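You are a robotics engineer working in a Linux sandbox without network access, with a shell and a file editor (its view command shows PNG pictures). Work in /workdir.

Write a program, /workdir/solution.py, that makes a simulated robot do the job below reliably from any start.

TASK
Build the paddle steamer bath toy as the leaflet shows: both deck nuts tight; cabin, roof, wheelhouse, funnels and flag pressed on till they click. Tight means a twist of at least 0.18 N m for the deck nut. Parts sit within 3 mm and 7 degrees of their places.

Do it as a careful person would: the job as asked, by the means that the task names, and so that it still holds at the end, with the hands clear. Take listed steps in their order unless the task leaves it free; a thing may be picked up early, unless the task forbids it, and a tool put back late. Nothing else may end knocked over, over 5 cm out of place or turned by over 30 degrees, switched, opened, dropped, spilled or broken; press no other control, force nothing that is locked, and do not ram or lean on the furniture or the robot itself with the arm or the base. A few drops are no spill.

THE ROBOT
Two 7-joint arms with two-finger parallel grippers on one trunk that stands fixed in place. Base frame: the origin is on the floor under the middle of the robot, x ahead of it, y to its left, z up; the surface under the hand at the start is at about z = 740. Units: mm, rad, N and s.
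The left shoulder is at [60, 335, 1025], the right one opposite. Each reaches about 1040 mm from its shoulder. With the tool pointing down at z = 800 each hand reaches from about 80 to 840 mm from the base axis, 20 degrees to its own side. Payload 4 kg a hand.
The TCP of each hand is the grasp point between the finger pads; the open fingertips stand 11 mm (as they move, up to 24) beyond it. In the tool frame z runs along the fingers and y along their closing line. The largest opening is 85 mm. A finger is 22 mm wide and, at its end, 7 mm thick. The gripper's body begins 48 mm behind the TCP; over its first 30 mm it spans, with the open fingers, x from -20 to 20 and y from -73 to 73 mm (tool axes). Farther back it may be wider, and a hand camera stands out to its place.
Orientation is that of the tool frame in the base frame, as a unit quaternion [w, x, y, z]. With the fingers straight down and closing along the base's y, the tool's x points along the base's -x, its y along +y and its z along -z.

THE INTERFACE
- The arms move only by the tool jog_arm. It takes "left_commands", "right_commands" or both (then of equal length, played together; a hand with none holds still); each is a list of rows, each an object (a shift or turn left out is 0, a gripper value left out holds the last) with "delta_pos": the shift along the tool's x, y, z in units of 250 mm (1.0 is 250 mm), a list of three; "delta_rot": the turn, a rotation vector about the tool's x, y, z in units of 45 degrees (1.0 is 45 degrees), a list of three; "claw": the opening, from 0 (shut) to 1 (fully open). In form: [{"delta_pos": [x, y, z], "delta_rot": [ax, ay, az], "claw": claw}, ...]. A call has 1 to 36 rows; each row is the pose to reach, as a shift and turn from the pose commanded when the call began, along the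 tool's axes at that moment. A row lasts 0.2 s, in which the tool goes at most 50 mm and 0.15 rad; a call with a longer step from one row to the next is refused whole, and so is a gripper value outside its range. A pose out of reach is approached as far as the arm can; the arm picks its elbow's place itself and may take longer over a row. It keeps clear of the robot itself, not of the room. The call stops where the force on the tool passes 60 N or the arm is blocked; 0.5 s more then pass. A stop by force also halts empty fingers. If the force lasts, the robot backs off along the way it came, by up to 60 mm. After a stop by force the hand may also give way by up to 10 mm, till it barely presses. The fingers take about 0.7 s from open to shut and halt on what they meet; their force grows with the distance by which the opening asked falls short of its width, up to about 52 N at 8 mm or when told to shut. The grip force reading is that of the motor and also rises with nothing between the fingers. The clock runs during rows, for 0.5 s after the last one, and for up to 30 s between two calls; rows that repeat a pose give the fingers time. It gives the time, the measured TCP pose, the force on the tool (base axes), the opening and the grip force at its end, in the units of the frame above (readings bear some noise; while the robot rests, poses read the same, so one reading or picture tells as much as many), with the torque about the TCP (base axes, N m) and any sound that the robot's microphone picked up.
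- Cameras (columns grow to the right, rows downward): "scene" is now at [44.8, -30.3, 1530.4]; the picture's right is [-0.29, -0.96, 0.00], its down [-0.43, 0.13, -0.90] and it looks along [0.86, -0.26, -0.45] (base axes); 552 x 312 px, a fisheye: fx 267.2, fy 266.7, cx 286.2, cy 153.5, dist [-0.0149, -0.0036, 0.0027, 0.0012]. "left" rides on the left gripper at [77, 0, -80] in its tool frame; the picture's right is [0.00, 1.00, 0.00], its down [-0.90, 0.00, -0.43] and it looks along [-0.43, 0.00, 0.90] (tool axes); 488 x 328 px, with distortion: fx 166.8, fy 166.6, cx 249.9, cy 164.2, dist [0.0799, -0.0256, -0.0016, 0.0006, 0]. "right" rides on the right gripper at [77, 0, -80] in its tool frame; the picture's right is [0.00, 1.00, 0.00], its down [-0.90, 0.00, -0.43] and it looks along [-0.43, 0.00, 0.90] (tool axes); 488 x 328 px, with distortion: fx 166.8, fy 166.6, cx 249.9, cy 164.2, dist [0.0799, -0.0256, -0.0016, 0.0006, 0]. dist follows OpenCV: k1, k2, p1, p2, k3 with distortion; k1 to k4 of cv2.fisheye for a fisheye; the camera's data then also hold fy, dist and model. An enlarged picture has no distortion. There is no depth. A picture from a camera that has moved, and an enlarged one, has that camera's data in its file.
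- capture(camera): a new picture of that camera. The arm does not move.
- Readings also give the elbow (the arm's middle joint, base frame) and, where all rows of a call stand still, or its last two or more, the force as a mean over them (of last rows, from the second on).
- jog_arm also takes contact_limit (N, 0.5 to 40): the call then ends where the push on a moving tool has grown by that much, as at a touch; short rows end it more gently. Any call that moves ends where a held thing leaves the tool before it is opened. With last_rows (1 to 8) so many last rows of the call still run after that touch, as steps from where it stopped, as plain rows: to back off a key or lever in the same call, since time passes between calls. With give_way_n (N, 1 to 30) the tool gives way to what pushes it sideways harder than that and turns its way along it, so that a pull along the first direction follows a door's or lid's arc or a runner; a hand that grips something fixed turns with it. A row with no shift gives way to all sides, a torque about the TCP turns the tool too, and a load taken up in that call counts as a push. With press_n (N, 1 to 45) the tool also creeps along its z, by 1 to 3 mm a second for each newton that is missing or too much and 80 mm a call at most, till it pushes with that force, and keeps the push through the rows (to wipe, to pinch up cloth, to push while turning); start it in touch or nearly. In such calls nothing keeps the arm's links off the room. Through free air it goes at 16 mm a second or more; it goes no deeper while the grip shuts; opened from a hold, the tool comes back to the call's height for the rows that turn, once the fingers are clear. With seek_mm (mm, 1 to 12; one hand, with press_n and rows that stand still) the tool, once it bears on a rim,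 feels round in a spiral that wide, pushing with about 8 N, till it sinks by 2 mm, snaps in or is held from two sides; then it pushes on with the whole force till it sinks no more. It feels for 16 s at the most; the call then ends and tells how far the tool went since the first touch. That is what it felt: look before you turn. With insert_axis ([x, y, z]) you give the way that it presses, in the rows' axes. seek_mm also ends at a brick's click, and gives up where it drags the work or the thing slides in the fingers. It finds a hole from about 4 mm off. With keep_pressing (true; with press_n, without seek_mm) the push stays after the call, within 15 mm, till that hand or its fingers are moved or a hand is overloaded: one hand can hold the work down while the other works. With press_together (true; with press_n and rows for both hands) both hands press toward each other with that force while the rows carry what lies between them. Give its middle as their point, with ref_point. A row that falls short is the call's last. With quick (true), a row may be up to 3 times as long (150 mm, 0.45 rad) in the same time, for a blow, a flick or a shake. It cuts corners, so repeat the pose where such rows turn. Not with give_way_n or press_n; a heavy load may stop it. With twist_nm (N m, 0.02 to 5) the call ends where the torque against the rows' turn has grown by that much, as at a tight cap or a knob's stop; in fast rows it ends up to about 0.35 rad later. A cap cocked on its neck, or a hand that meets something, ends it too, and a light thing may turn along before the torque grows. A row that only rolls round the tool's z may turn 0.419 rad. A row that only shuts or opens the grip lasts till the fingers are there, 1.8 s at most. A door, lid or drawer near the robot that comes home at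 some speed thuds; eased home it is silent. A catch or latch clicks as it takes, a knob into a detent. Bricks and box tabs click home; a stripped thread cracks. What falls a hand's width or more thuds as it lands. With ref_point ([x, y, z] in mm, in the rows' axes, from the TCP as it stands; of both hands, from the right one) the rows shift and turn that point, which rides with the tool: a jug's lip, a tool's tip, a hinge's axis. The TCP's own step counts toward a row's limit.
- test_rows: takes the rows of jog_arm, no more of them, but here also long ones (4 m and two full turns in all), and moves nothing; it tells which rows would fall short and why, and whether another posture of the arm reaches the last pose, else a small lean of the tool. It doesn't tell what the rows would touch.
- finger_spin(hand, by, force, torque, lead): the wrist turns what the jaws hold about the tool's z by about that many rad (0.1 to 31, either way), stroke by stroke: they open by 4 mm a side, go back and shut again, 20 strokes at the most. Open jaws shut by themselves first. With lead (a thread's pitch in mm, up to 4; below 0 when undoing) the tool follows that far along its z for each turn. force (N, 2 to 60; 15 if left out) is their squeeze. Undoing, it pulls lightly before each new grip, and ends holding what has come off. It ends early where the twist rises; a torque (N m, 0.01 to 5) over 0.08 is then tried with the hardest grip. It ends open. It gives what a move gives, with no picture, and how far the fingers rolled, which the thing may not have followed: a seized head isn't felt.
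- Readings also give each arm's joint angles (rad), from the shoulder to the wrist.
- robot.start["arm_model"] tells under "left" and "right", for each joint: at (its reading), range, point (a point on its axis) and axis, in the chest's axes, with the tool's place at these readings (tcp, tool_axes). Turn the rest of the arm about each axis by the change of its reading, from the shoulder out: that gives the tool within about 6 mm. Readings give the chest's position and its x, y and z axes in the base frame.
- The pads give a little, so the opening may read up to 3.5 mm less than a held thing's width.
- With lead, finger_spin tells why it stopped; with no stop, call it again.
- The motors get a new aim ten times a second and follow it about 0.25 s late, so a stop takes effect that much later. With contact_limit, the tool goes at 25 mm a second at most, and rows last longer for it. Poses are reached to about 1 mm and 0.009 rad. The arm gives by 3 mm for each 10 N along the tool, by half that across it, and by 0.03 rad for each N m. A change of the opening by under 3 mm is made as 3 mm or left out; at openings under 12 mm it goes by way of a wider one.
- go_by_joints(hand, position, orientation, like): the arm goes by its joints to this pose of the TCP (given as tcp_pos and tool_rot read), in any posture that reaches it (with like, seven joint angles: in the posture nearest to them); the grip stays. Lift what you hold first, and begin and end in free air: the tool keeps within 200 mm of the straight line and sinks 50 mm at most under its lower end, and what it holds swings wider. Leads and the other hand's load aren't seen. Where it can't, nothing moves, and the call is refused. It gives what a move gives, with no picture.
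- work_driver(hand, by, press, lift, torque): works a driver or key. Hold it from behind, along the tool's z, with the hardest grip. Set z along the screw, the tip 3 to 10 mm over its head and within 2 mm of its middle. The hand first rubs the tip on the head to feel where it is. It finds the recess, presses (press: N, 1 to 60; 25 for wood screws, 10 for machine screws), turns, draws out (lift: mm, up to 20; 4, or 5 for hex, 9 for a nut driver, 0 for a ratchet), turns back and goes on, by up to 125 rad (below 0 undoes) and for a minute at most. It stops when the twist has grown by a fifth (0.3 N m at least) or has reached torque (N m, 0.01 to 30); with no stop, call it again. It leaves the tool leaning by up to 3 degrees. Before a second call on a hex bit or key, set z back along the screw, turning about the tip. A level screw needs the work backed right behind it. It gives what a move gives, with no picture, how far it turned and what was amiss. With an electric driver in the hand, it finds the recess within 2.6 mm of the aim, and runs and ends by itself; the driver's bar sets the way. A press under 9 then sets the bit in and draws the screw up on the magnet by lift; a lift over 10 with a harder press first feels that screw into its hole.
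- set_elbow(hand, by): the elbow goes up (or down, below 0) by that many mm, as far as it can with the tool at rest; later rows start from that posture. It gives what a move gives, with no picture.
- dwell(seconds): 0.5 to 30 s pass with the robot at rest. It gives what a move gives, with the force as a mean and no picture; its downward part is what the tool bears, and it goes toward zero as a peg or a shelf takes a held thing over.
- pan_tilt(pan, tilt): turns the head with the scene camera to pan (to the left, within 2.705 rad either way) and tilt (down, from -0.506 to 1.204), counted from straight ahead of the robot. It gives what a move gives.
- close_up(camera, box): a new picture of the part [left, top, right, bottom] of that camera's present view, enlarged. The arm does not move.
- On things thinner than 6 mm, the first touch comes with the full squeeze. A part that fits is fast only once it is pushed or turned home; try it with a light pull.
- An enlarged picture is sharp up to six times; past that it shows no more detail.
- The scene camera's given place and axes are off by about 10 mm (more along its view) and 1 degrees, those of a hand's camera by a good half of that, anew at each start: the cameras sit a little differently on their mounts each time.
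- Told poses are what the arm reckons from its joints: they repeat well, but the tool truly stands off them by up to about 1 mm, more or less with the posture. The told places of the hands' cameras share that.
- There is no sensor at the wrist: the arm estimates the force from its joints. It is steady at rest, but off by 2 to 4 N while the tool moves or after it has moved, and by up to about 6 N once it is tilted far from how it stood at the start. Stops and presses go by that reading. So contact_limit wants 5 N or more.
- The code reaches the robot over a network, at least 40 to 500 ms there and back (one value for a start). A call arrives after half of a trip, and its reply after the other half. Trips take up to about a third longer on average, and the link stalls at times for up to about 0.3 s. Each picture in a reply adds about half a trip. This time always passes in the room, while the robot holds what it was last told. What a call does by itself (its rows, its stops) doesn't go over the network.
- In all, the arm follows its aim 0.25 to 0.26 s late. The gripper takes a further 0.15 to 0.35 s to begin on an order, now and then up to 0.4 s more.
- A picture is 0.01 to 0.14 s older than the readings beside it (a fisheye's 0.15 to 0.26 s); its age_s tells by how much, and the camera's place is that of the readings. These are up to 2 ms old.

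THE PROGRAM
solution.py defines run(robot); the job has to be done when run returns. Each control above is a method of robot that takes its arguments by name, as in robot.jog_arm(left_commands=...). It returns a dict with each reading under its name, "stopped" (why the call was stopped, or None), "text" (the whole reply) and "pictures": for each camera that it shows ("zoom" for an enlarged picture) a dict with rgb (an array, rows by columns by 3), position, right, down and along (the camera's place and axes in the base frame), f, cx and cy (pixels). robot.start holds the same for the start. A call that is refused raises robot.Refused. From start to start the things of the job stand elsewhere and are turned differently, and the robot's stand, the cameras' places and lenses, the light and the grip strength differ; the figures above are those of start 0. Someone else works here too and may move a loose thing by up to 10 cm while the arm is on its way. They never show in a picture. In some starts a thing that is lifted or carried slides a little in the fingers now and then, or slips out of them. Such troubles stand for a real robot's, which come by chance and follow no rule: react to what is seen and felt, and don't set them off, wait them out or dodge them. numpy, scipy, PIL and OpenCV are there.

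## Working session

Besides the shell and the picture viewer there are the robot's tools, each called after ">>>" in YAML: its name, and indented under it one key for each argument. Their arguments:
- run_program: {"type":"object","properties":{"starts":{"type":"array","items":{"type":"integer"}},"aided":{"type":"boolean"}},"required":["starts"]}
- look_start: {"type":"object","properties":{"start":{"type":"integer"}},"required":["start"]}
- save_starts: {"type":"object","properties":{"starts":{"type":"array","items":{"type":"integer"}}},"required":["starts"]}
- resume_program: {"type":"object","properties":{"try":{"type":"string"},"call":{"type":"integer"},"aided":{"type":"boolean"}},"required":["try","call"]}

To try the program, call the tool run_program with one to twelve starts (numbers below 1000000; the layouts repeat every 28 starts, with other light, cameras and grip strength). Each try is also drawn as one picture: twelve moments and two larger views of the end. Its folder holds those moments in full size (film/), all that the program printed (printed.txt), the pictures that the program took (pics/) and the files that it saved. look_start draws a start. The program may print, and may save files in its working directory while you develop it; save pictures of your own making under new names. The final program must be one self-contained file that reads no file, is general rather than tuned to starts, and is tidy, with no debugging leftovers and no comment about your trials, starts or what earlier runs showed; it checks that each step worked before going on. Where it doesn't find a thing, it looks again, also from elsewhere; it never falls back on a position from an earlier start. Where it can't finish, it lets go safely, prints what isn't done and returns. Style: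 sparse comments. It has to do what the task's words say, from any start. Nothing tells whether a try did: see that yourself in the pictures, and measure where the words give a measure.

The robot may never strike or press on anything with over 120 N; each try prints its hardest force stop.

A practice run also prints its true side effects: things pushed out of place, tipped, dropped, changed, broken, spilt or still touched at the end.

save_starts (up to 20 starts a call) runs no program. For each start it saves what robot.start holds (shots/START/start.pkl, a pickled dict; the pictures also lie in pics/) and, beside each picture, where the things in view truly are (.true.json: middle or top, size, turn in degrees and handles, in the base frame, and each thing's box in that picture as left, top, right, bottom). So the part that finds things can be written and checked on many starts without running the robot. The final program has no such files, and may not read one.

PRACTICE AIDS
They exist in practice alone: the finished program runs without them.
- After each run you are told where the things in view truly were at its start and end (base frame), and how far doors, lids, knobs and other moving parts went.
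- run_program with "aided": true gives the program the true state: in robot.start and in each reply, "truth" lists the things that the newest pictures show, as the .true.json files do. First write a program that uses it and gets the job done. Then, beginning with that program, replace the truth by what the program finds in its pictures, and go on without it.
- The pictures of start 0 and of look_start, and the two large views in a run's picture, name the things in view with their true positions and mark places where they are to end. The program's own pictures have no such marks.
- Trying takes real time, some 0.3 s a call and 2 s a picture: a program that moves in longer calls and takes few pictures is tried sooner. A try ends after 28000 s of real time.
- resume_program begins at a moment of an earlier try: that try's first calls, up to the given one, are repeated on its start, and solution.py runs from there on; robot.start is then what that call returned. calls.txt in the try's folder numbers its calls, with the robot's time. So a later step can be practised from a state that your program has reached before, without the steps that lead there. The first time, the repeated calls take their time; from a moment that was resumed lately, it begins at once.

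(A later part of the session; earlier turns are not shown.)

>>> run_program:
  starts: [448,449,450,451,452,453,454,455]

```text
start 448: the program ran to its end; ended at 1838 s after 818 calls; force stops 0; side effects: none; picture: runs/045_start448/film.png
truly, at the start (base frame, mm): steamer hull middle [652.0, -35.0, 770.0], turned -9.0 degrees; ballast block middle [588.0, 243.0, 757.0], turned -79.0 degrees; paddle wheel axle middle [714.0, 277.0, 773.0], turned -80.0 degrees; steamer deck middle [699.0, 376.0, 754.0], turned 1.0 degrees; steamer mast middle [716.0, -401.0, 793.0], turned -90.0 degrees; lookout basket middle [568.0, -347.0, 751.0], turned -90.0 degrees; steamer rudder middle [669.0, -397.0, 749.0], turned -59.0 degrees; deck nut middle [588.0, -175.0, 748.0], turned 135.0 degrees; deck nut middle [568.0, -289.0, 752.0], turned -90.0 degrees; steamer cabin middle [945.0, -292.0, 758.0], turned 25.0 degrees; cabin roof middle [731.0, -298.0, 754.0], turned -22.0 degrees; steamer wheelhouse middle [789.0, -382.0, 757.0], turned -76.0 degrees; steamer funnel middle [727.0, -213.0, 755.0], turned -87.0 degrees; steamer funnel middle [699.0, -157.0, 751.0], turned 75.0 degrees; mast flag middle [633.0, -305.0, 748.0], turned 173.0 degrees; green toy tray middle [676.0, -313.0, 760.0], turned -90.0 degrees
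truly, at the end (base frame, mm): steamer hull middle [611.0, 27.0, 770.0], turned -123.0 degrees; ballast block middle [628.0, 53.0, 758.0], turned -123.0 degrees; paddle wheel axle middle [599.0, 9.0, 773.0], turned -123.0 degrees; steamer deck middle [616.0, 34.0, 792.0], turned -124.0 degrees; steamer mast middle [678.0, 127.0, 836.0], turned -9.0 degrees; lookout basket middle [677.0, 127.0, 854.0], turned -149.0 degrees; steamer rudder middle [528.0, -100.0, 771.0], turned -123.0 degrees; deck nut middle [560.0, -51.0, 795.0], turned 70.0 degrees; deck nut middle [655.0, 94.0, 795.0], turned 163.0 degrees; steamer cabin middle [607.0, 21.0, 805.0], turned 56.0 degrees; cabin roof middle [607.0, 21.0, 828.0], turned -124.0 degrees; steamer wheelhouse middle [626.0, 49.0, 841.0], turned 56.0 degrees; steamer funnel middle [606.0, 19.0, 850.0], turned 161.0 degrees; steamer funnel middle [588.0, -7.0, 850.0], turned -168.0 degrees; mast flag middle [672.0, 119.0, 880.0], turned -124.0 degrees
The steamer is built.

start 449: the program ran to its end; ended at 1617 s after 808 calls; force stops 0; side effects: none; picture: runs/045_start449/film.png
truly, at the start (base frame, mm): steamer hull middle [713.0, 73.0, 770.0], turned 123.0 degrees; ballast block middle [578.0, 348.0, 757.0], turned -93.0 degrees; paddle wheel axle middle [726.0, 339.0, 773.0], turned -93.0 degrees; steamer deck middle [685.0, 453.0, 754.0], turned -3.0 degrees; steamer mast middle [725.0, -348.0, 793.0], turned -90.0 degrees; lookout basket middle [577.0, -294.0, 751.0], turned -90.0 degrees; steamer rudder middle [598.0, -346.0, 771.0], turned 0.0 degrees; deck nut middle [571.0, -159.0, 752.0], turned 6.0 degrees; deck nut middle [577.0, -236.0, 752.0], turned -90.0 degrees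; steamer cabin middle [788.0, -208.0, 762.0], turned -90.0 degrees; cabin roof middle [705.0, -208.0, 754.0], turned -90.0 degrees; steamer wheelhouse middle [891.0, -191.0, 753.0], turned -22.0 degrees; steamer funnel middle [720.0, -290.0, 755.0], turned -14.0 degrees; steamer funnel middle [706.0, -128.0, 751.0], turned 90.0 degrees; mast flag middle [630.0, -255.0, 748.0], turned 171.0 degrees; green toy tray middle [685.0, -260.0, 760.0], turned -90.0 degrees
truly, at the end (base frame, mm): steamer hull middle [599.0, 88.0, 770.0], turned -92.0 degrees; ballast block middle [600.0, 118.0, 758.0], turned 88.0 degrees; paddle wheel axle middle [598.0, 66.0, 773.0], turned 88.0 degrees; steamer deck middle [599.0, 96.0, 792.0], turned -92.0 degrees; steamer mast middle [603.0, 208.0, 836.0], turned -41.0 degrees; lookout basket middle [603.0, 208.0, 854.0], turned -42.0 degrees; steamer rudder middle [595.0, -65.0, 771.0], turned -92.0 degrees; deck nut middle [601.0, 168.0, 795.0], turned -63.0 degrees; deck nut middle [596.0, -6.0, 795.0], turned -4.0 degrees; steamer cabin middle [599.0, 81.0, 805.0], turned -92.0 degrees; cabin roof middle [599.0, 81.0, 828.0], turned -92.0 degrees; steamer wheelhouse middle [600.0, 114.0, 841.0], turned 87.0 degrees; steamer funnel middle [599.0, 79.0, 850.0], turned 178.0 degrees; steamer funnel middle [598.0, 47.0, 850.0], turned -152.0 degrees; mast flag middle [603.0, 198.0, 880.0], turned -92.0 degrees
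The steamer is built.

start 450: the program ran to its end; ended at 1823 s after 864 calls; force stops 0; side effects: none; picture: runs/045_start450/film.png
truly, at the start (base frame, mm): steamer hull middle [678.0, 11.0, 770.0], turned -24.0 degrees; ballast block middle [594.0, 234.0, 757.0], turned -92.0 degrees; paddle wheel axle middle [742.0, 226.0, 773.0], turned -92.0 degrees; steamer deck middle [701.0, 339.0, 754.0], turned -2.0 degrees; steamer mast middle [725.0, -398.0, 793.0], turned -90.0 degrees; lookout basket middle [577.0, -344.0, 751.0], turned -90.0 degrees; steamer rudder middle [663.0, -408.0, 752.0], turned 174.0 degrees; deck nut middle [587.0, -214.0, 752.0], turned 163.0 degrees; deck nut middle [593.0, -290.0, 752.0], turned 50.0 degrees; steamer cabin middle [788.0, -258.0, 762.0], turned -90.0 degrees; cabin roof middle [705.0, -258.0, 754.0], turned -90.0 degrees; steamer wheelhouse middle [876.0, -339.0, 753.0], turned 39.0 degrees; steamer funnel middle [701.0, -167.0, 751.0], turned -121.0 degrees; steamer funnel middle [618.0, -155.0, 751.0], turned -73.0 degrees; mast flag middle [652.0, -317.0, 748.0], turned -178.0 degrees; green toy tray middle [685.0, -310.0, 760.0], turned -90.0 degrees
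truly, at the end (base frame, mm): steamer hull middle [607.0, 12.0, 770.0], turned -122.0 degrees; ballast block middle [623.0, 38.0, 758.0], turned -122.0 degrees; paddle wheel axle middle [595.0, -7.0, 773.0], turned -122.0 degrees; steamer deck middle [611.0, 18.0, 792.0], turned -122.0 degrees; steamer mast middle [670.0, 113.0, 836.0], turned 58.0 degrees; lookout basket middle [670.0, 113.0, 854.0], turned -42.0 degrees; steamer rudder middle [527.0, -118.0, 771.0], turned -121.0 degrees; deck nut middle [649.0, 79.0, 795.0], turned 99.0 degrees; deck nut middle [557.0, -68.0, 795.0], turned 56.0 degrees; steamer cabin middle [603.0, 6.0, 805.0], turned -122.0 degrees; cabin roof middle [603.0, 6.0, 828.0], turned -122.0 degrees; steamer wheelhouse middle [621.0, 34.0, 841.0], turned 58.0 degrees; steamer funnel middle [602.0, 4.0, 850.0], turned 178.0 degrees; steamer funnel middle [586.0, -23.0, 850.0], turned -166.0 degrees; mast flag middle [665.0, 105.0, 880.0], turned -122.0 degrees
The steamer is built.

start 451: the program ran to its end; ended at 1887 s after 874 calls; force stops 0; side effects: none; picture: runs/045_start451/film.png
truly, at the start (base frame, mm): steamer hull middle [698.0, 144.0, 770.0], turned -56.0 degrees; ballast block middle [577.0, 367.0, 757.0], turned -90.0 degrees; paddle wheel axle middle [713.0, 394.0, 773.0], turned -89.0 degrees; steamer deck middle [665.0, 505.0, 754.0], turned 1.0 degrees; steamer mast middle [725.0, -298.0, 793.0], turned -90.0 degrees; lookout basket middle [630.0, -53.0, 747.0], turned 115.0 degrees; steamer rudder middle [560.0, -294.0, 751.0], turned 58.0 degrees; deck nut middle [577.0, -128.0, 752.0], turned -90.0 degrees; deck nut middle [582.0, -207.0, 752.0], turned 93.0 degrees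; steamer cabin middle [775.0, -220.0, 762.0], turned 84.0 degrees; cabin roof middle [705.0, -158.0, 754.0], turned -90.0 degrees; steamer wheelhouse middle [979.0, -176.0, 753.0], turned 46.0 degrees; steamer funnel middle [722.0, -59.0, 751.0], turned 108.0 degrees; steamer funnel middle [631.0, -253.0, 755.0], turned -146.0 degrees; mast flag middle [678.0, -252.0, 748.0], turned -19.0 degrees; grey toy tray middle [667.0, 454.0, 745.0], turned -89.0 degrees
truly, at the end (base frame, mm): steamer hull middle [580.0, 129.0, 770.0], turned -107.0 degrees; ballast block middle [590.0, 158.0, 758.0], turned -107.0 degrees; paddle wheel axle middle [574.0, 107.0, 773.0], turned -107.0 degrees; steamer deck middle [583.0, 136.0, 792.0], turned -107.0 degrees; steamer mast middle [616.0, 243.0, 836.0], turned 43.0 degrees; lookout basket middle [616.0, 244.0, 854.0], turned -168.0 degrees; steamer rudder middle [536.0, -17.0, 771.0], turned -107.0 degrees; deck nut middle [553.0, 39.0, 795.0], turned 159.0 degrees; deck nut middle [604.0, 205.0, 795.0], turned 17.0 degrees; steamer cabin middle [578.0, 122.0, 805.0], turned -107.0 degrees; cabin roof middle [578.0, 122.0, 828.0], turned -107.0 degrees; steamer wheelhouse middle [588.0, 153.0, 841.0], turned 73.0 degrees; steamer funnel middle [568.0, 89.0, 850.0], turned -167.0 degrees; steamer funnel middle [578.0, 120.0, 850.0], turned 147.0 degrees; mast flag middle [613.0, 234.0, 880.0], turned -107.0 degrees
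Trying again: the left arm stopped in row 10 (left hand): the held thing left the tool; the commanded pose is now the measured one
Trying again: the fingers missed the wheelhouse
The steamer is built.

start 452: the program ran to its end; ended at 1705 s after 880 calls; force stops 0; side effects: none; picture: runs/045_start452/film.png
truly, at the start (base frame, mm): steamer hull middle [683.0, -6.0, 770.0], turned 39.0 degrees; ballast block middle [610.0, 209.0, 757.0], turned 174.0 degrees; paddle wheel axle middle [733.0, 235.0, 773.0], turned -93.0 degrees; steamer deck middle [693.0, 349.0, 754.0], turned -3.0 degrees; steamer mast middle [725.0, -448.0, 793.0], turned -90.0 degrees; lookout basket middle [694.0, -448.0, 751.0], turned -93.0 degrees; steamer rudder middle [575.0, -407.0, 750.0], turned 40.0 degrees; deck nut middle [584.0, -193.0, 748.0], turned 115.0 degrees; deck nut middle [566.0, -304.0, 752.0], turned -171.0 degrees; steamer cabin middle [788.0, -308.0, 762.0], turned -90.0 degrees; cabin roof middle [705.0, -308.0, 754.0], turned -90.0 degrees; steamer wheelhouse middle [874.0, -327.0, 753.0], turned -33.0 degrees; steamer funnel middle [635.0, -278.0, 766.0], turned -90.0 degrees; steamer funnel middle [719.0, -399.0, 755.0], turned -172.0 degrees; mast flag middle [676.0, -395.0, 748.0], turned -153.0 degrees; grey toy tray middle [691.0, 297.0, 745.0], turned -93.0 degrees
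truly, at the end (base frame, mm): steamer hull middle [642.0, -29.0, 770.0], turned -76.0 degrees; ballast block middle [634.0, 1.0, 758.0], turned 104.0 degrees; paddle wheel axle middle [647.0, -51.0, 773.0], turned -76.0 degrees; steamer deck middle [640.0, -22.0, 792.0], turned -76.0 degrees; steamer mast middle [613.0, 86.0, 836.0], turned -14.0 degrees; lookout basket middle [613.0, 86.0, 854.0], turned 65.0 degrees; steamer rudder middle [680.0, -177.0, 771.0], turned -75.0 degrees; deck nut middle [622.0, 48.0, 795.0], turned -135.0 degrees; deck nut middle [665.0, -120.0, 795.0], turned -71.0 degrees; steamer cabin middle [644.0, -37.0, 805.0], turned -76.0 degrees; cabin roof middle [644.0, -37.0, 828.0], turned -76.0 degrees; steamer wheelhouse middle [636.0, -5.0, 841.0], turned 104.0 degrees; steamer funnel middle [644.0, -39.0, 850.0], turned -62.0 degrees; steamer funnel middle [652.0, -70.0, 850.0], turned 179.0 degrees; mast flag middle [616.0, 77.0, 880.0], turned -76.0 degrees
The steamer is built.

start 453: the program ran to its end; ended at 2135 s after 946 calls; force stops 0; side effects: none; picture: runs/045_start453/film.png
truly, at the start (base frame, mm): steamer hull middle [680.0, 125.0, 770.0], turned 33.0 degrees; ballast block middle [600.0, 372.0, 757.0], turned -86.0 degrees; paddle wheel axle middle [748.0, 380.0, 773.0], turned -86.0 degrees; steamer deck middle [694.0, 489.0, 754.0], turned 4.0 degrees; steamer mast middle [725.0, -298.0, 793.0], turned -90.0 degrees; lookout basket middle [577.0, -244.0, 751.0], turned -90.0 degrees; steamer rudder middle [679.0, -286.0, 749.0], turned -132.0 degrees; deck nut middle [595.0, -43.0, 748.0], turned -94.0 degrees; deck nut middle [776.0, -298.0, 752.0], turned 82.0 degrees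; steamer cabin middle [788.0, -158.0, 762.0], turned -90.0 degrees; cabin roof middle [705.0, -158.0, 754.0], turned -90.0 degrees; steamer wheelhouse middle [866.0, -223.0, 753.0], turned -7.0 degrees; steamer funnel middle [619.0, -254.0, 755.0], turned -103.0 degrees; steamer funnel middle [735.0, -240.0, 755.0], turned -62.0 degrees; mast flag middle [687.0, -85.0, 750.0], turned -98.0 degrees; green toy tray middle [685.0, -210.0, 760.0], turned -90.0 degrees
truly, at the end (base frame, mm): steamer hull middle [616.0, 157.0, 770.0], turned -123.0 degrees; ballast block middle [633.0, 183.0, 758.0], turned -123.0 degrees; paddle wheel axle middle [604.0, 138.0, 773.0], turned -123.0 degrees; steamer deck middle [620.0, 163.0, 792.0], turned -123.0 degrees; steamer mast middle [682.0, 257.0, 836.0], turned -149.0 degrees; lookout basket middle [682.0, 257.0, 854.0], turned -102.0 degrees; steamer rudder middle [534.0, 29.0, 771.0], turned -123.0 degrees; deck nut middle [565.0, 78.0, 795.0], turned -52.0 degrees; deck nut middle [660.0, 224.0, 795.0], turned 3.0 degrees; steamer cabin middle [612.0, 151.0, 805.0], turned -123.0 degrees; cabin roof middle [612.0, 151.0, 828.0], turned -123.0 degrees; steamer wheelhouse middle [630.0, 178.0, 841.0], turned 57.0 degrees; steamer funnel middle [594.0, 122.0, 850.0], turned -168.0 degrees; steamer funnel middle [611.0, 149.0, 850.0], turned 146.0 degrees; mast flag middle [677.0, 249.0, 880.0], turned -123.0 degrees
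Trying again: the views of the hull don't agree
Trying again: the views of the hull don't agree
The steamer is built.

start 454: the program ran to its end; ended at 1815 s after 868 calls; force stops 0; side effects: none; picture: runs/045_start454/film.png
truly, at the start (base frame, mm): steamer hull middle [673.0, 36.0, 770.0], turned 139.0 degrees; ballast block middle [576.0, 270.0, 757.0], turned -33.0 degrees; paddle wheel axle middle [700.0, 282.0, 773.0], turned -91.0 degrees; steamer deck middle [656.0, 395.0, 754.0], turned -1.0 degrees; steamer mast middle [714.0, -405.0, 793.0], turned -92.0 degrees; lookout basket middle [603.0, -217.0, 751.0], turned 68.0 degrees; steamer rudder middle [661.0, -401.0, 749.0], turned -158.0 degrees; deck nut middle [595.0, -290.0, 752.0], turned 172.0 degrees; deck nut middle [575.0, -141.0, 748.0], turned -142.0 degrees; steamer cabin middle [782.0, -267.0, 762.0], turned -92.0 degrees; cabin roof middle [699.0, -264.0, 754.0], turned -92.0 degrees; steamer wheelhouse middle [868.0, -277.0, 753.0], turned -78.0 degrees; steamer funnel middle [658.0, -161.0, 751.0], turned 92.0 degrees; steamer funnel middle [750.0, -373.0, 755.0], turned 16.0 degrees; mast flag middle [716.0, -361.0, 748.0], turned -88.0 degrees; grey toy tray middle [656.0, 343.0, 745.0], turned -91.0 degrees
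truly, at the end (base frame, mm): steamer hull middle [611.0, 76.0, 770.0], turned -122.0 degrees; ballast block middle [628.0, 102.0, 758.0], turned 58.0 degrees; paddle wheel axle middle [599.0, 57.0, 773.0], turned -122.0 degrees; steamer deck middle [616.0, 82.0, 792.0], turned -122.0 degrees; steamer mast middle [676.0, 177.0, 836.0], turned -105.0 degrees; lookout basket middle [676.0, 176.0, 854.0], turned 40.0 degrees; steamer rudder middle [530.0, -54.0, 771.0], turned -121.0 degrees; deck nut middle [561.0, -4.0, 795.0], turned -115.0 degrees; deck nut middle [654.0, 143.0, 795.0], turned 137.0 degrees; steamer cabin middle [608.0, 70.0, 805.0], turned -122.0 degrees; cabin roof middle [608.0, 70.0, 828.0], turned -122.0 degrees; steamer wheelhouse middle [626.0, 97.0, 841.0], turned -122.0 degrees; steamer funnel middle [590.0, 41.0, 850.0], turned -167.0 degrees; steamer funnel middle [607.0, 68.0, 850.0], turned 133.0 degrees; mast flag middle [670.0, 169.0, 880.0], turned -122.0 degrees
Trying again: the lookout basket doesn't line up
The steamer is built.

start 455: the program ran to its end; ended at 1770 s after 779 calls; force stops 0; side effects: none; picture: runs/045_start455/film.png
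truly, at the start (base frame, mm): steamer hull middle [676.0, 31.0, 770.0], turned 178.0 degrees; ballast block middle [583.0, 174.0, 753.0], turned 72.0 degrees; paddle wheel axle middle [728.0, 278.0, 773.0], turned -87.0 degrees; steamer deck middle [676.0, 387.0, 754.0], turned 3.0 degrees; steamer mast middle [725.0, -398.0, 793.0], turned -90.0 degrees; lookout basket middle [590.0, -311.0, 751.0], turned 160.0 degrees; steamer rudder middle [598.0, -396.0, 771.0], turned 0.0 degrees; deck nut middle [577.0, -228.0, 752.0], turned -90.0 degrees; deck nut middle [582.0, -145.0, 748.0], turned 34.0 degrees; steamer cabin middle [788.0, -258.0, 762.0], turned -90.0 degrees; cabin roof middle [705.0, -258.0, 754.0], turned -90.0 degrees; steamer wheelhouse middle [793.0, -370.0, 757.0], turned -90.0 degrees; steamer funnel middle [674.0, -368.0, 755.0], turned 65.0 degrees; steamer funnel middle [625.0, -207.0, 755.0], turned 88.0 degrees; mast flag middle [642.0, -152.0, 744.0], turned 89.0 degrees; green toy tray middle [685.0, -310.0, 760.0], turned -90.0 degrees
truly, at the end (base frame, mm): steamer hull middle [615.0, 27.0, 770.0], turned -115.0 degrees; ballast block middle [627.0, 56.0, 758.0], turned -115.0 degrees; paddle wheel axle middle [605.0, 8.0, 773.0], turned -115.0 degrees; steamer deck middle [618.0, 34.0, 792.0], turned -115.0 degrees; steamer mast middle [665.0, 135.0, 836.0], turned -35.0 degrees; lookout basket middle [665.0, 135.0, 854.0], turned -120.0 degrees; steamer rudder middle [551.0, -111.0, 771.0], turned -114.0 degrees; deck nut middle [575.0, -58.0, 795.0], turned -111.0 degrees; deck nut middle [648.0, 100.0, 795.0], turned -56.0 degrees; steamer cabin middle [612.0, 20.0, 805.0], turned -115.0 degrees; cabin roof middle [612.0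, 20.0, 828.0], turned -115.0 degrees; steamer wheelhouse middle [626.0, 50.0, 841.0], turned -115.0 degrees; steamer funnel middle [611.0, 19.0, 850.0], turned -175.0 degrees; steamer funnel middle [597.0, -10.0, 850.0], turned 179.0 degrees; mast flag middle [661.0, 126.0, 880.0], turned -115.0 degrees
The steamer is built.
```

```bash
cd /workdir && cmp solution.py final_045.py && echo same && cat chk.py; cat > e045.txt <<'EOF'
truly, at the end (base frame, mm): steamer hull middle [611.0, 27.0, 770.0], turned -123.0 degrees; ballast block middle [628.0, 53.0, 758.0], turned -123.0 degrees; paddle wheel axle middle [599.0, 9.0, 773.0], turned -123.0 degrees; steamer deck middle [616.0, 34.0, 792.0], turned -124.0 degrees; steamer mast middle [678.0, 127.0, 836.0], turned -9.0 degrees; lookout basket middle [677.0, 127.0, 854.0], turned -149.0 degrees; steamer rudder middle [528.0, -100.0, 771.0], turned -123.0 degrees; deck nut middle [560.0, -51.0, 795.0], turned 70.0 degrees; deck nut middle [655.0, 94.0, 795.0], turned 163.0 degrees; steamer cabin middle [607.0, 21.0, 805.0], turned 56.0 degrees; cabin roof middle [607.0, 21.0, 828.0], turned -124.0 degrees; steamer wheelhouse middle [626.0, 49.0, 841.0], turned 56.0 degrees; steamer funnel middle [606.0, 19.0, 850.0], turned 161.0 degrees; steamer funnel middle [588.0, -7.0, 850.0], turned -168.0 degrees; mast flag middle [672.0, 119.0, 880.0], turned -124.0 degrees
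truly, at the end (base frame, mm): steamer hull middle [599.0, 88.0, 770.0], turned -92.0 degrees; ballast block middle [600.0, 118.0, 758.0], turned 88.0 degrees; paddle wheel axle middle [598.0, 66.0, 773.0], turned 88.0 degrees; steamer deck middle [599.0, 96.0, 792.0], turned -92.0 degrees; steamer mast middle [603.0, 208.0, 836.0], turned -41.0 degrees; lookout basket middle [603.0, 208.0, 854.0], turned -42.0 degrees; steamer rudder middle [595.0, -65.0, 771.0], turned -92.0 degrees; deck nut middle [601.0, 168.0, 795.0], turned -63.0 degrees; deck nut middle [596.0, -6.0, 795.0], turned -4.0 degrees; steamer cabin middle [599.0, 81.0, 805.0], turned -92.0 degrees; cabin roof middle [599.0, 81.0, 828.0], turned -92.0 degrees; steamer wheelhouse middle [600.0, 114.0, 841.0], turned 87.0 degrees; steamer funnel middle [599.0, 79.0, 850.0], turned 178.0 degrees; steamer funnel middle [598.0, 47.0, 850.0], turned -152.0 degrees; mast flag middle [603.0, 198.0, 880.0], turned -92.0 degrees
truly, at the end (base frame, mm): steamer hull middle [607.0, 12.0, 770.0], turned -122.0 degrees; ballast block middle [623.0, 38.0, 758.0], turned -122.0 degrees; paddle wheel axle middle [595.0, -7.0, 773.0], turned -122.0 degrees; steamer deck middle [611.0, 18.0, 792.0], turned -122.0 degrees; steamer mast middle [670.0, 113.0, 836.0], turned 58.0 degrees; lookout basket middle [670.0, 113.0, 854.0], turned -42.0 degrees; steamer rudder middle [527.0, -118.0, 771.0], turned -121.0 degrees; deck nut middle [649.0, 79.0, 795.0], turned 99.0 degrees; deck nut middle [557.0, -68.0, 795.0], turned 56.0 degrees; steamer cabin middle [603.0, 6.0, 805.0], turned -122.0 degrees; cabin roof middle [603.0, 6.0, 828.0], turned -122.0 degrees; steamer wheelhouse middle [621.0, 34.0, 841.0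], turned 58.0 degrees; steamer funnel middle [602.0, 4.0, 850.0], turned 178.0 degrees; steamer funnel middle [586.0, -23.0, 850.0], turned -166.0 degrees; mast flag middle [665.0, 105.0, 880.0], turned -122.0 degrees
truly, at the end (base frame, mm): steamer hull middle [580.0, 129.0, 770.0], turned -107.0 degrees; ballast block middle [590.0, 158.0, 758.0], turned -107.0 degrees; paddle wheel axle middle [574.0, 107.0, 773.0], turned -107.0 degrees; steamer deck middle [583.0, 136.0, 792.0], turned -107.0 degrees; steamer mast middle [616.0, 243.0, 836.0], turned 43.0 degrees; lookout basket middle [616.0, 244.0, 854.0], turned -168.0 degrees; steamer rudder middle [536.0, -17.0, 771.0], turned -107.0 degrees; deck nut middle [553.0, 39.0, 795.0], turned 159.0 degrees; deck nut middle [604.0, 205.0, 795.0], turned 17.0 degrees; steamer cabin middle [578.0, 122.0, 805.0], turned -107.0 degrees; cabin roof middle [578.0, 122.0, 828.0], turned -107.0 degrees; steamer wheelhouse middle [588.0, 153.0, 841.0], turned 73.0 degrees; steamer funnel middle [568.0, 89.0, 850.0], turned -167.0 degrees; steamer funnel middle [578.0, 120.0, 850.0], turned 147.0 degrees; mast flag middle [613.0, 234.0, 880.0], turned -107.0 degrees
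truly, at the end (base frame, mm): steamer hull middle [642.0, -29.0, 770.0], turned -76.0 degrees; ballast block middle [634.0, 1.0, 758.0], turned 104.0 degrees; paddle wheel axle middle [647.0, -51.0, 773.0], turned -76.0 degrees; steamer deck middle [640.0, -22.0, 792.0], turned -76.0 degrees; steamer mast middle [613.0, 86.0, 836.0], turned -14.0 degrees; lookout basket middle [613.0, 86.0, 854.0], turned 65.0 degrees; steamer rudder middle [680.0, -177.0, 771.0], turned -75.0 degrees; deck nut middle [622.0, 48.0, 795.0], turned -135.0 degrees; deck nut middle [665.0, -120.0, 795.0], turned -71.0 degrees; steamer cabin middle [644.0, -37.0, 805.0], turned -76.0 degrees; cabin roof middle [644.0, -37.0, 828.0], turned -76.0 degrees; steamer wheelhouse middle [636.0, -5.0, 841.0], turned 104.0 degrees; steamer funnel middle [644.0, -39.0, 850.0], turned -62.0 degrees; steamer funnel middle [652.0, -70.0, 850.0], turned 179.0 degrees; mast flag middle [616.0, 77.0, 880.0], turned -76.0 degrees
truly, at the end (base frame, mm): steamer hull middle [616.0, 157.0, 770.0], turned -123.0 degrees; ballast block middle [633.0, 183.0, 758.0], turned -123.0 degrees; paddle wheel axle middle [604.0, 138.0, 773.0], turned -123.0 degrees; steamer deck middle [620.0, 163.0, 792.0], turned -123.0 degrees; steamer mast middle [682.0, 257.0, 836.0], turned -149.0 degrees; lookout basket middle [682.0, 257.0, 854.0], turned -102.0 degrees; steamer rudder middle [534.0, 29.0, 771.0], turned -123.0 degrees; deck nut middle [565.0, 78.0, 795.0], turned -52.0 degrees; deck nut middle [660.0, 224.0, 795.0], turned 3.0 degrees; steamer cabin middle [612.0, 151.0, 805.0], turned -123.0 degrees; cabin roof middle [612.0, 151.0, 828.0], turned -123.0 degrees; steamer wheelhouse middle [630.0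, 178.0, 841.0], turned 57.0 degrees; steamer funnel middle [594.0, 122.0, 850.0], turned -168.0 degrees; steamer funnel middle [611.0, 149.0, 850.0], turned 146.0 degrees; mast flag middle [677.0, 249.0, 880.0], turned -123.0 degrees
truly, at the end (base frame, mm): steamer hull middle [611.0, 76.0, 770.0], turned -122.0 degrees; ballast block middle [628.0, 102.0, 758.0], turned 58.0 degrees; paddle wheel axle middle [599.0, 57.0, 773.0], turned -122.0 degrees; steamer deck middle [616.0, 82.0, 792.0], turned -122.0 degrees; steamer mast middle [676.0, 177.0, 836.0], turned -105.0 degrees; lookout basket middle [676.0, 176.0, 854.0], turned 40.0 degrees; steamer rudder middle [530.0, -54.0, 771.0], turned -121.0 degrees; deck nut middle [561.0, -4.0, 795.0], turned -115.0 degrees; deck nut middle [654.0, 143.0, 795.0], turned 137.0 degrees; steamer cabin middle [608.0, 70.0, 805.0], turned -122.0 degrees; cabin roof middle [608.0, 70.0, 828.0], turned -122.0 degrees; steamer wheelhouse middle [626.0, 97.0, 841.0], turned -122.0 degrees; steamer funnel middle [590.0, 41.0, 850.0], turned -167.0 degrees; steamer funnel middle [607.0, 68.0, 850.0], turned 133.0 degrees; mast flag middle [670.0, 169.0, 880.0], turned -122.0 degrees
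truly, at the end (base frame, mm): steamer hull middle [615.0, 27.0, 770.0], turned -115.0 degrees; ballast block middle [627.0, 56.0, 758.0], turned -115.0 degrees; paddle wheel axle middle [605.0, 8.0, 773.0], turned -115.0 degrees; steamer deck middle [618.0, 34.0, 792.0], turned -115.0 degrees; steamer mast middle [665.0, 135.0, 836.0], turned -35.0 degrees; lookout basket middle [665.0, 135.0, 854.0], turned -120.0 degrees; steamer rudder middle [551.0, -111.0, 771.0], turned -114.0 degrees; deck nut middle [575.0, -58.0, 795.0], turned -111.0 degrees; deck nut middle [648.0, 100.0, 795.0], turned -56.0 degrees; steamer cabin middle [612.0, 20.0, 805.0], turned -115.0 degrees; cabin roof middle [612.0, 20.0, 828.0], turned -115.0 degrees; steamer wheelhouse middle [626.0, 50.0, 841.0], turned -115.0 degrees; steamer funnel middle [611.0, 19.0, 850.0], turned -175.0 degrees; steamer funnel middle [597.0, -10.0, 850.0], turned 179.0 degrees; mast flag middle [661.0, 126.0, 880.0], turned -115.0 degrees
EOF
python3 chk.py < e045.txt
```

```text
same
"""usage: chk.py < text with 'truly, at the end' lines: offsets of every part from its place in the hull's frame"""
import sys,re,numpy as np
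PL={'ballast block':([-23],758,180),'paddle wheel axle':([30],773,180),'steamer deck':([0],792,360),'steamer mast':([-111],836,0),'lookout basket':([-111],854,0),
'steamer rudder':([161],771,360),'deck nut':([-72,102],795,0),'steamer cabin':([15],805,180),'cabin roof':([15],828,360),'steamer wheelhouse':([-19],841,180),'steamer funnel':([17,49],850,0),'mast flag':([-101],880,360)}
for line in sys.stdin:
    if 'middle' not in line: continue
    it=[(n.strip(),np.array(eval(p)),float(a)) for n,p,a in re.findall(r'([a-z ]+) middle (\[.*?\]), turned (\S+) degrees',line)]
    h=[i for i in it if i[0]=='steamer hull'][0]
    P=[(n,p,a) for n,p,a in it if n in PL]
    best=None
    for yaw in h[2]+np.linspace(-.5,.5,11):
        u=np.array([np.cos(np.radians(yaw)),np.sin(np.radians(yaw))]); o=h[1][:2]-8*u
        e=[(min(np.linalg.norm(np.r_[p[:2]-o-x*u,p[2]-PL[n][1]]) for x in PL[n][0]),abs((a-yaw+PL[n][2]/2)%PL[n][2]-PL[n][2]/2) if PL[n][2] else 0,n) for n,p,a in P]
        s=sum(x[0]**2 for x in e)
        if best is None or s<best[0]: best=(s,e)
    e=best[1]; m=max(e); t=max(e,key=lambda x:x[1])
    print(line[:4],len(P),'parts; worst %.1f mm (%s), %.1f deg (%s)'%(m[0],m[2],t[1],t[2]))
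trul 14 parts; worst 1.6 mm (steamer mast), 0.6 deg (steamer cabin)
trul 14 parts; worst 1.2 mm (mast flag), 1.2 deg (steamer wheelhouse)
trul 14 parts; worst 1.0 mm (steamer wheelhouse), 0.9 deg (steamer rudder)
trul 14 parts; worst 1.8 mm (steamer wheelhouse), 0.2 deg (ballast block)
trul 14 parts; worst 2.3 mm (steamer wheelhouse), 0.8 deg (steamer rudder)
trul 14 parts; worst 1.8 mm (steamer wheelhouse), 0.1 deg (steamer wheelhouse)
trul 14 parts; worst 1.9 mm (steamer wheelhouse), 1.4 deg (steamer rudder)
trul 14 parts; worst 1.5 mm (steamer wheelhouse), 0.9 deg (steamer rudder)
```

View /workdir/runs/045_start451/film.png

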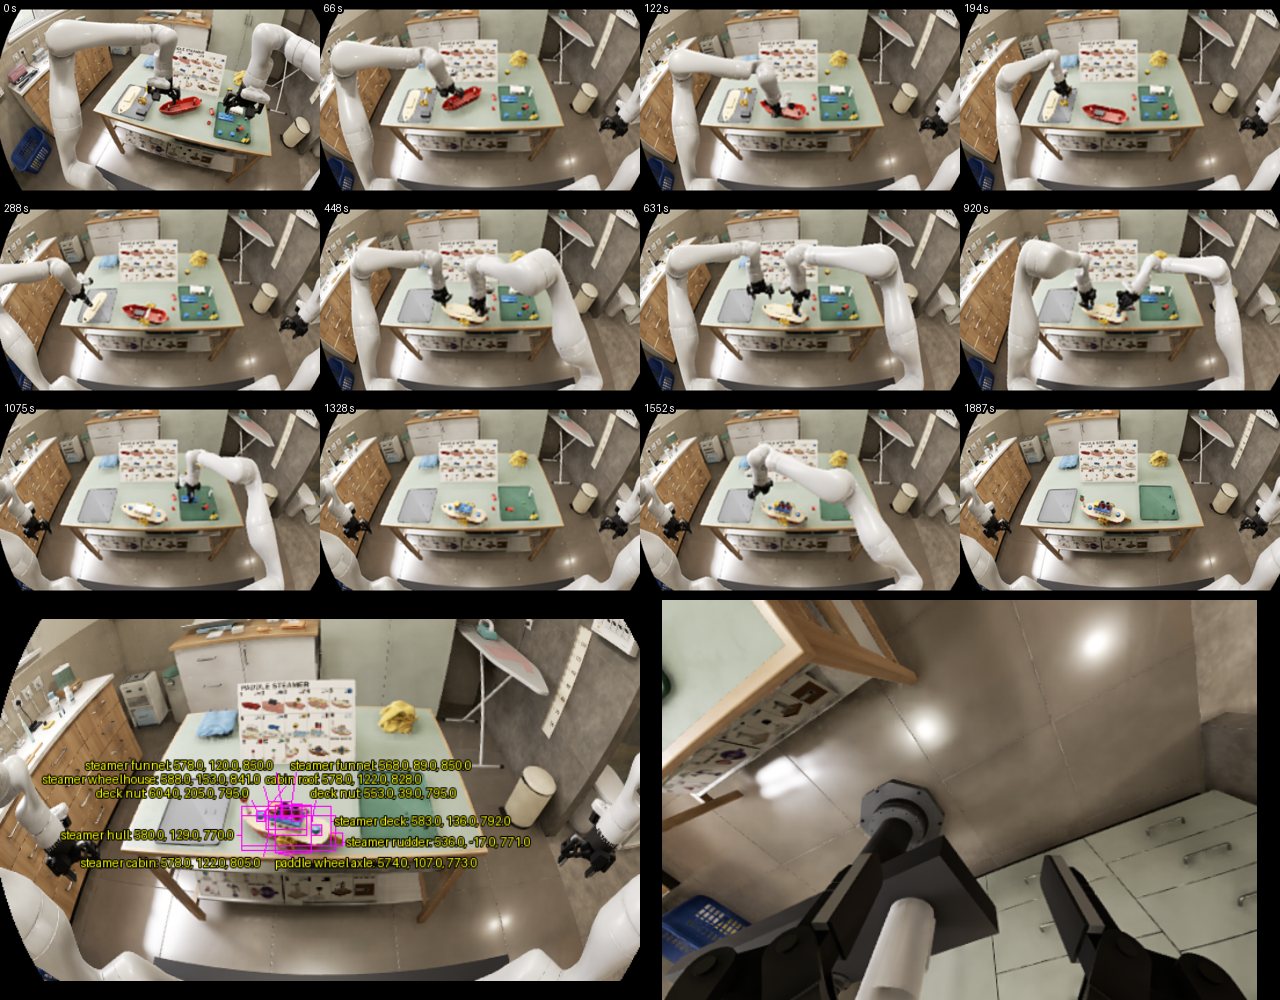

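```bash
cd /workdir && for d in runs/045_*; do echo $d $(grep -c "snap" $d/calls.txt) $(grep -c "rose to the torque" $d/calls.txt) $(grep -ci "thud\|crack\|pop" $d/calls.txt); done; head -c 600 runs/045_start451/calls.txt; ls runs/045_start451 | head
```

```text
runs/045_start448 0 0 0
runs/045_start449 0 0 0
runs/045_start450 0 0 0
runs/045_start451 0 0 0
runs/045_start452 0 0 0
runs/045_start453 0 0 0
runs/045_start454 0 0 0
runs/045_start455 0 0 0
1 1.3 s pan_tilt
2 9.0 s go_by_joints
3 16.6 s go_by_joints
4 16.8 s close_up
5 17.1 s close_up
6 17.3 s close_up
7 20.3 s test_rows
8 27.6 s jog_arm
9 27.7 s close_up
10 28.0 s close_up
11 30.2 s test_rows
12 34.9 s jog_arm
13 35.1 s close_up
14 37.8 s test_rows
15 42.5 s jog_arm
16 42.7 s close_up
17 44.5 s test_rows
18 52.4 s jog_arm
19 52.8 s test_rows
20 58.2 s jog_arm
21 58.4 s close_up
22 58.7 s close_up
23 61.2 s test_rows
24 65.9 s jog_arm
25 66.1 s close_up
26 68.9 s test_rows
27 73.5 s jog_arm
28 73.8 s close_up
29 76.3 s test_rows
30 83.4 s jog_arm
31 83.6 s close_up
32 83.9 s closcalls.txt
film
film.png
pics
printed.txt
solution.py
```

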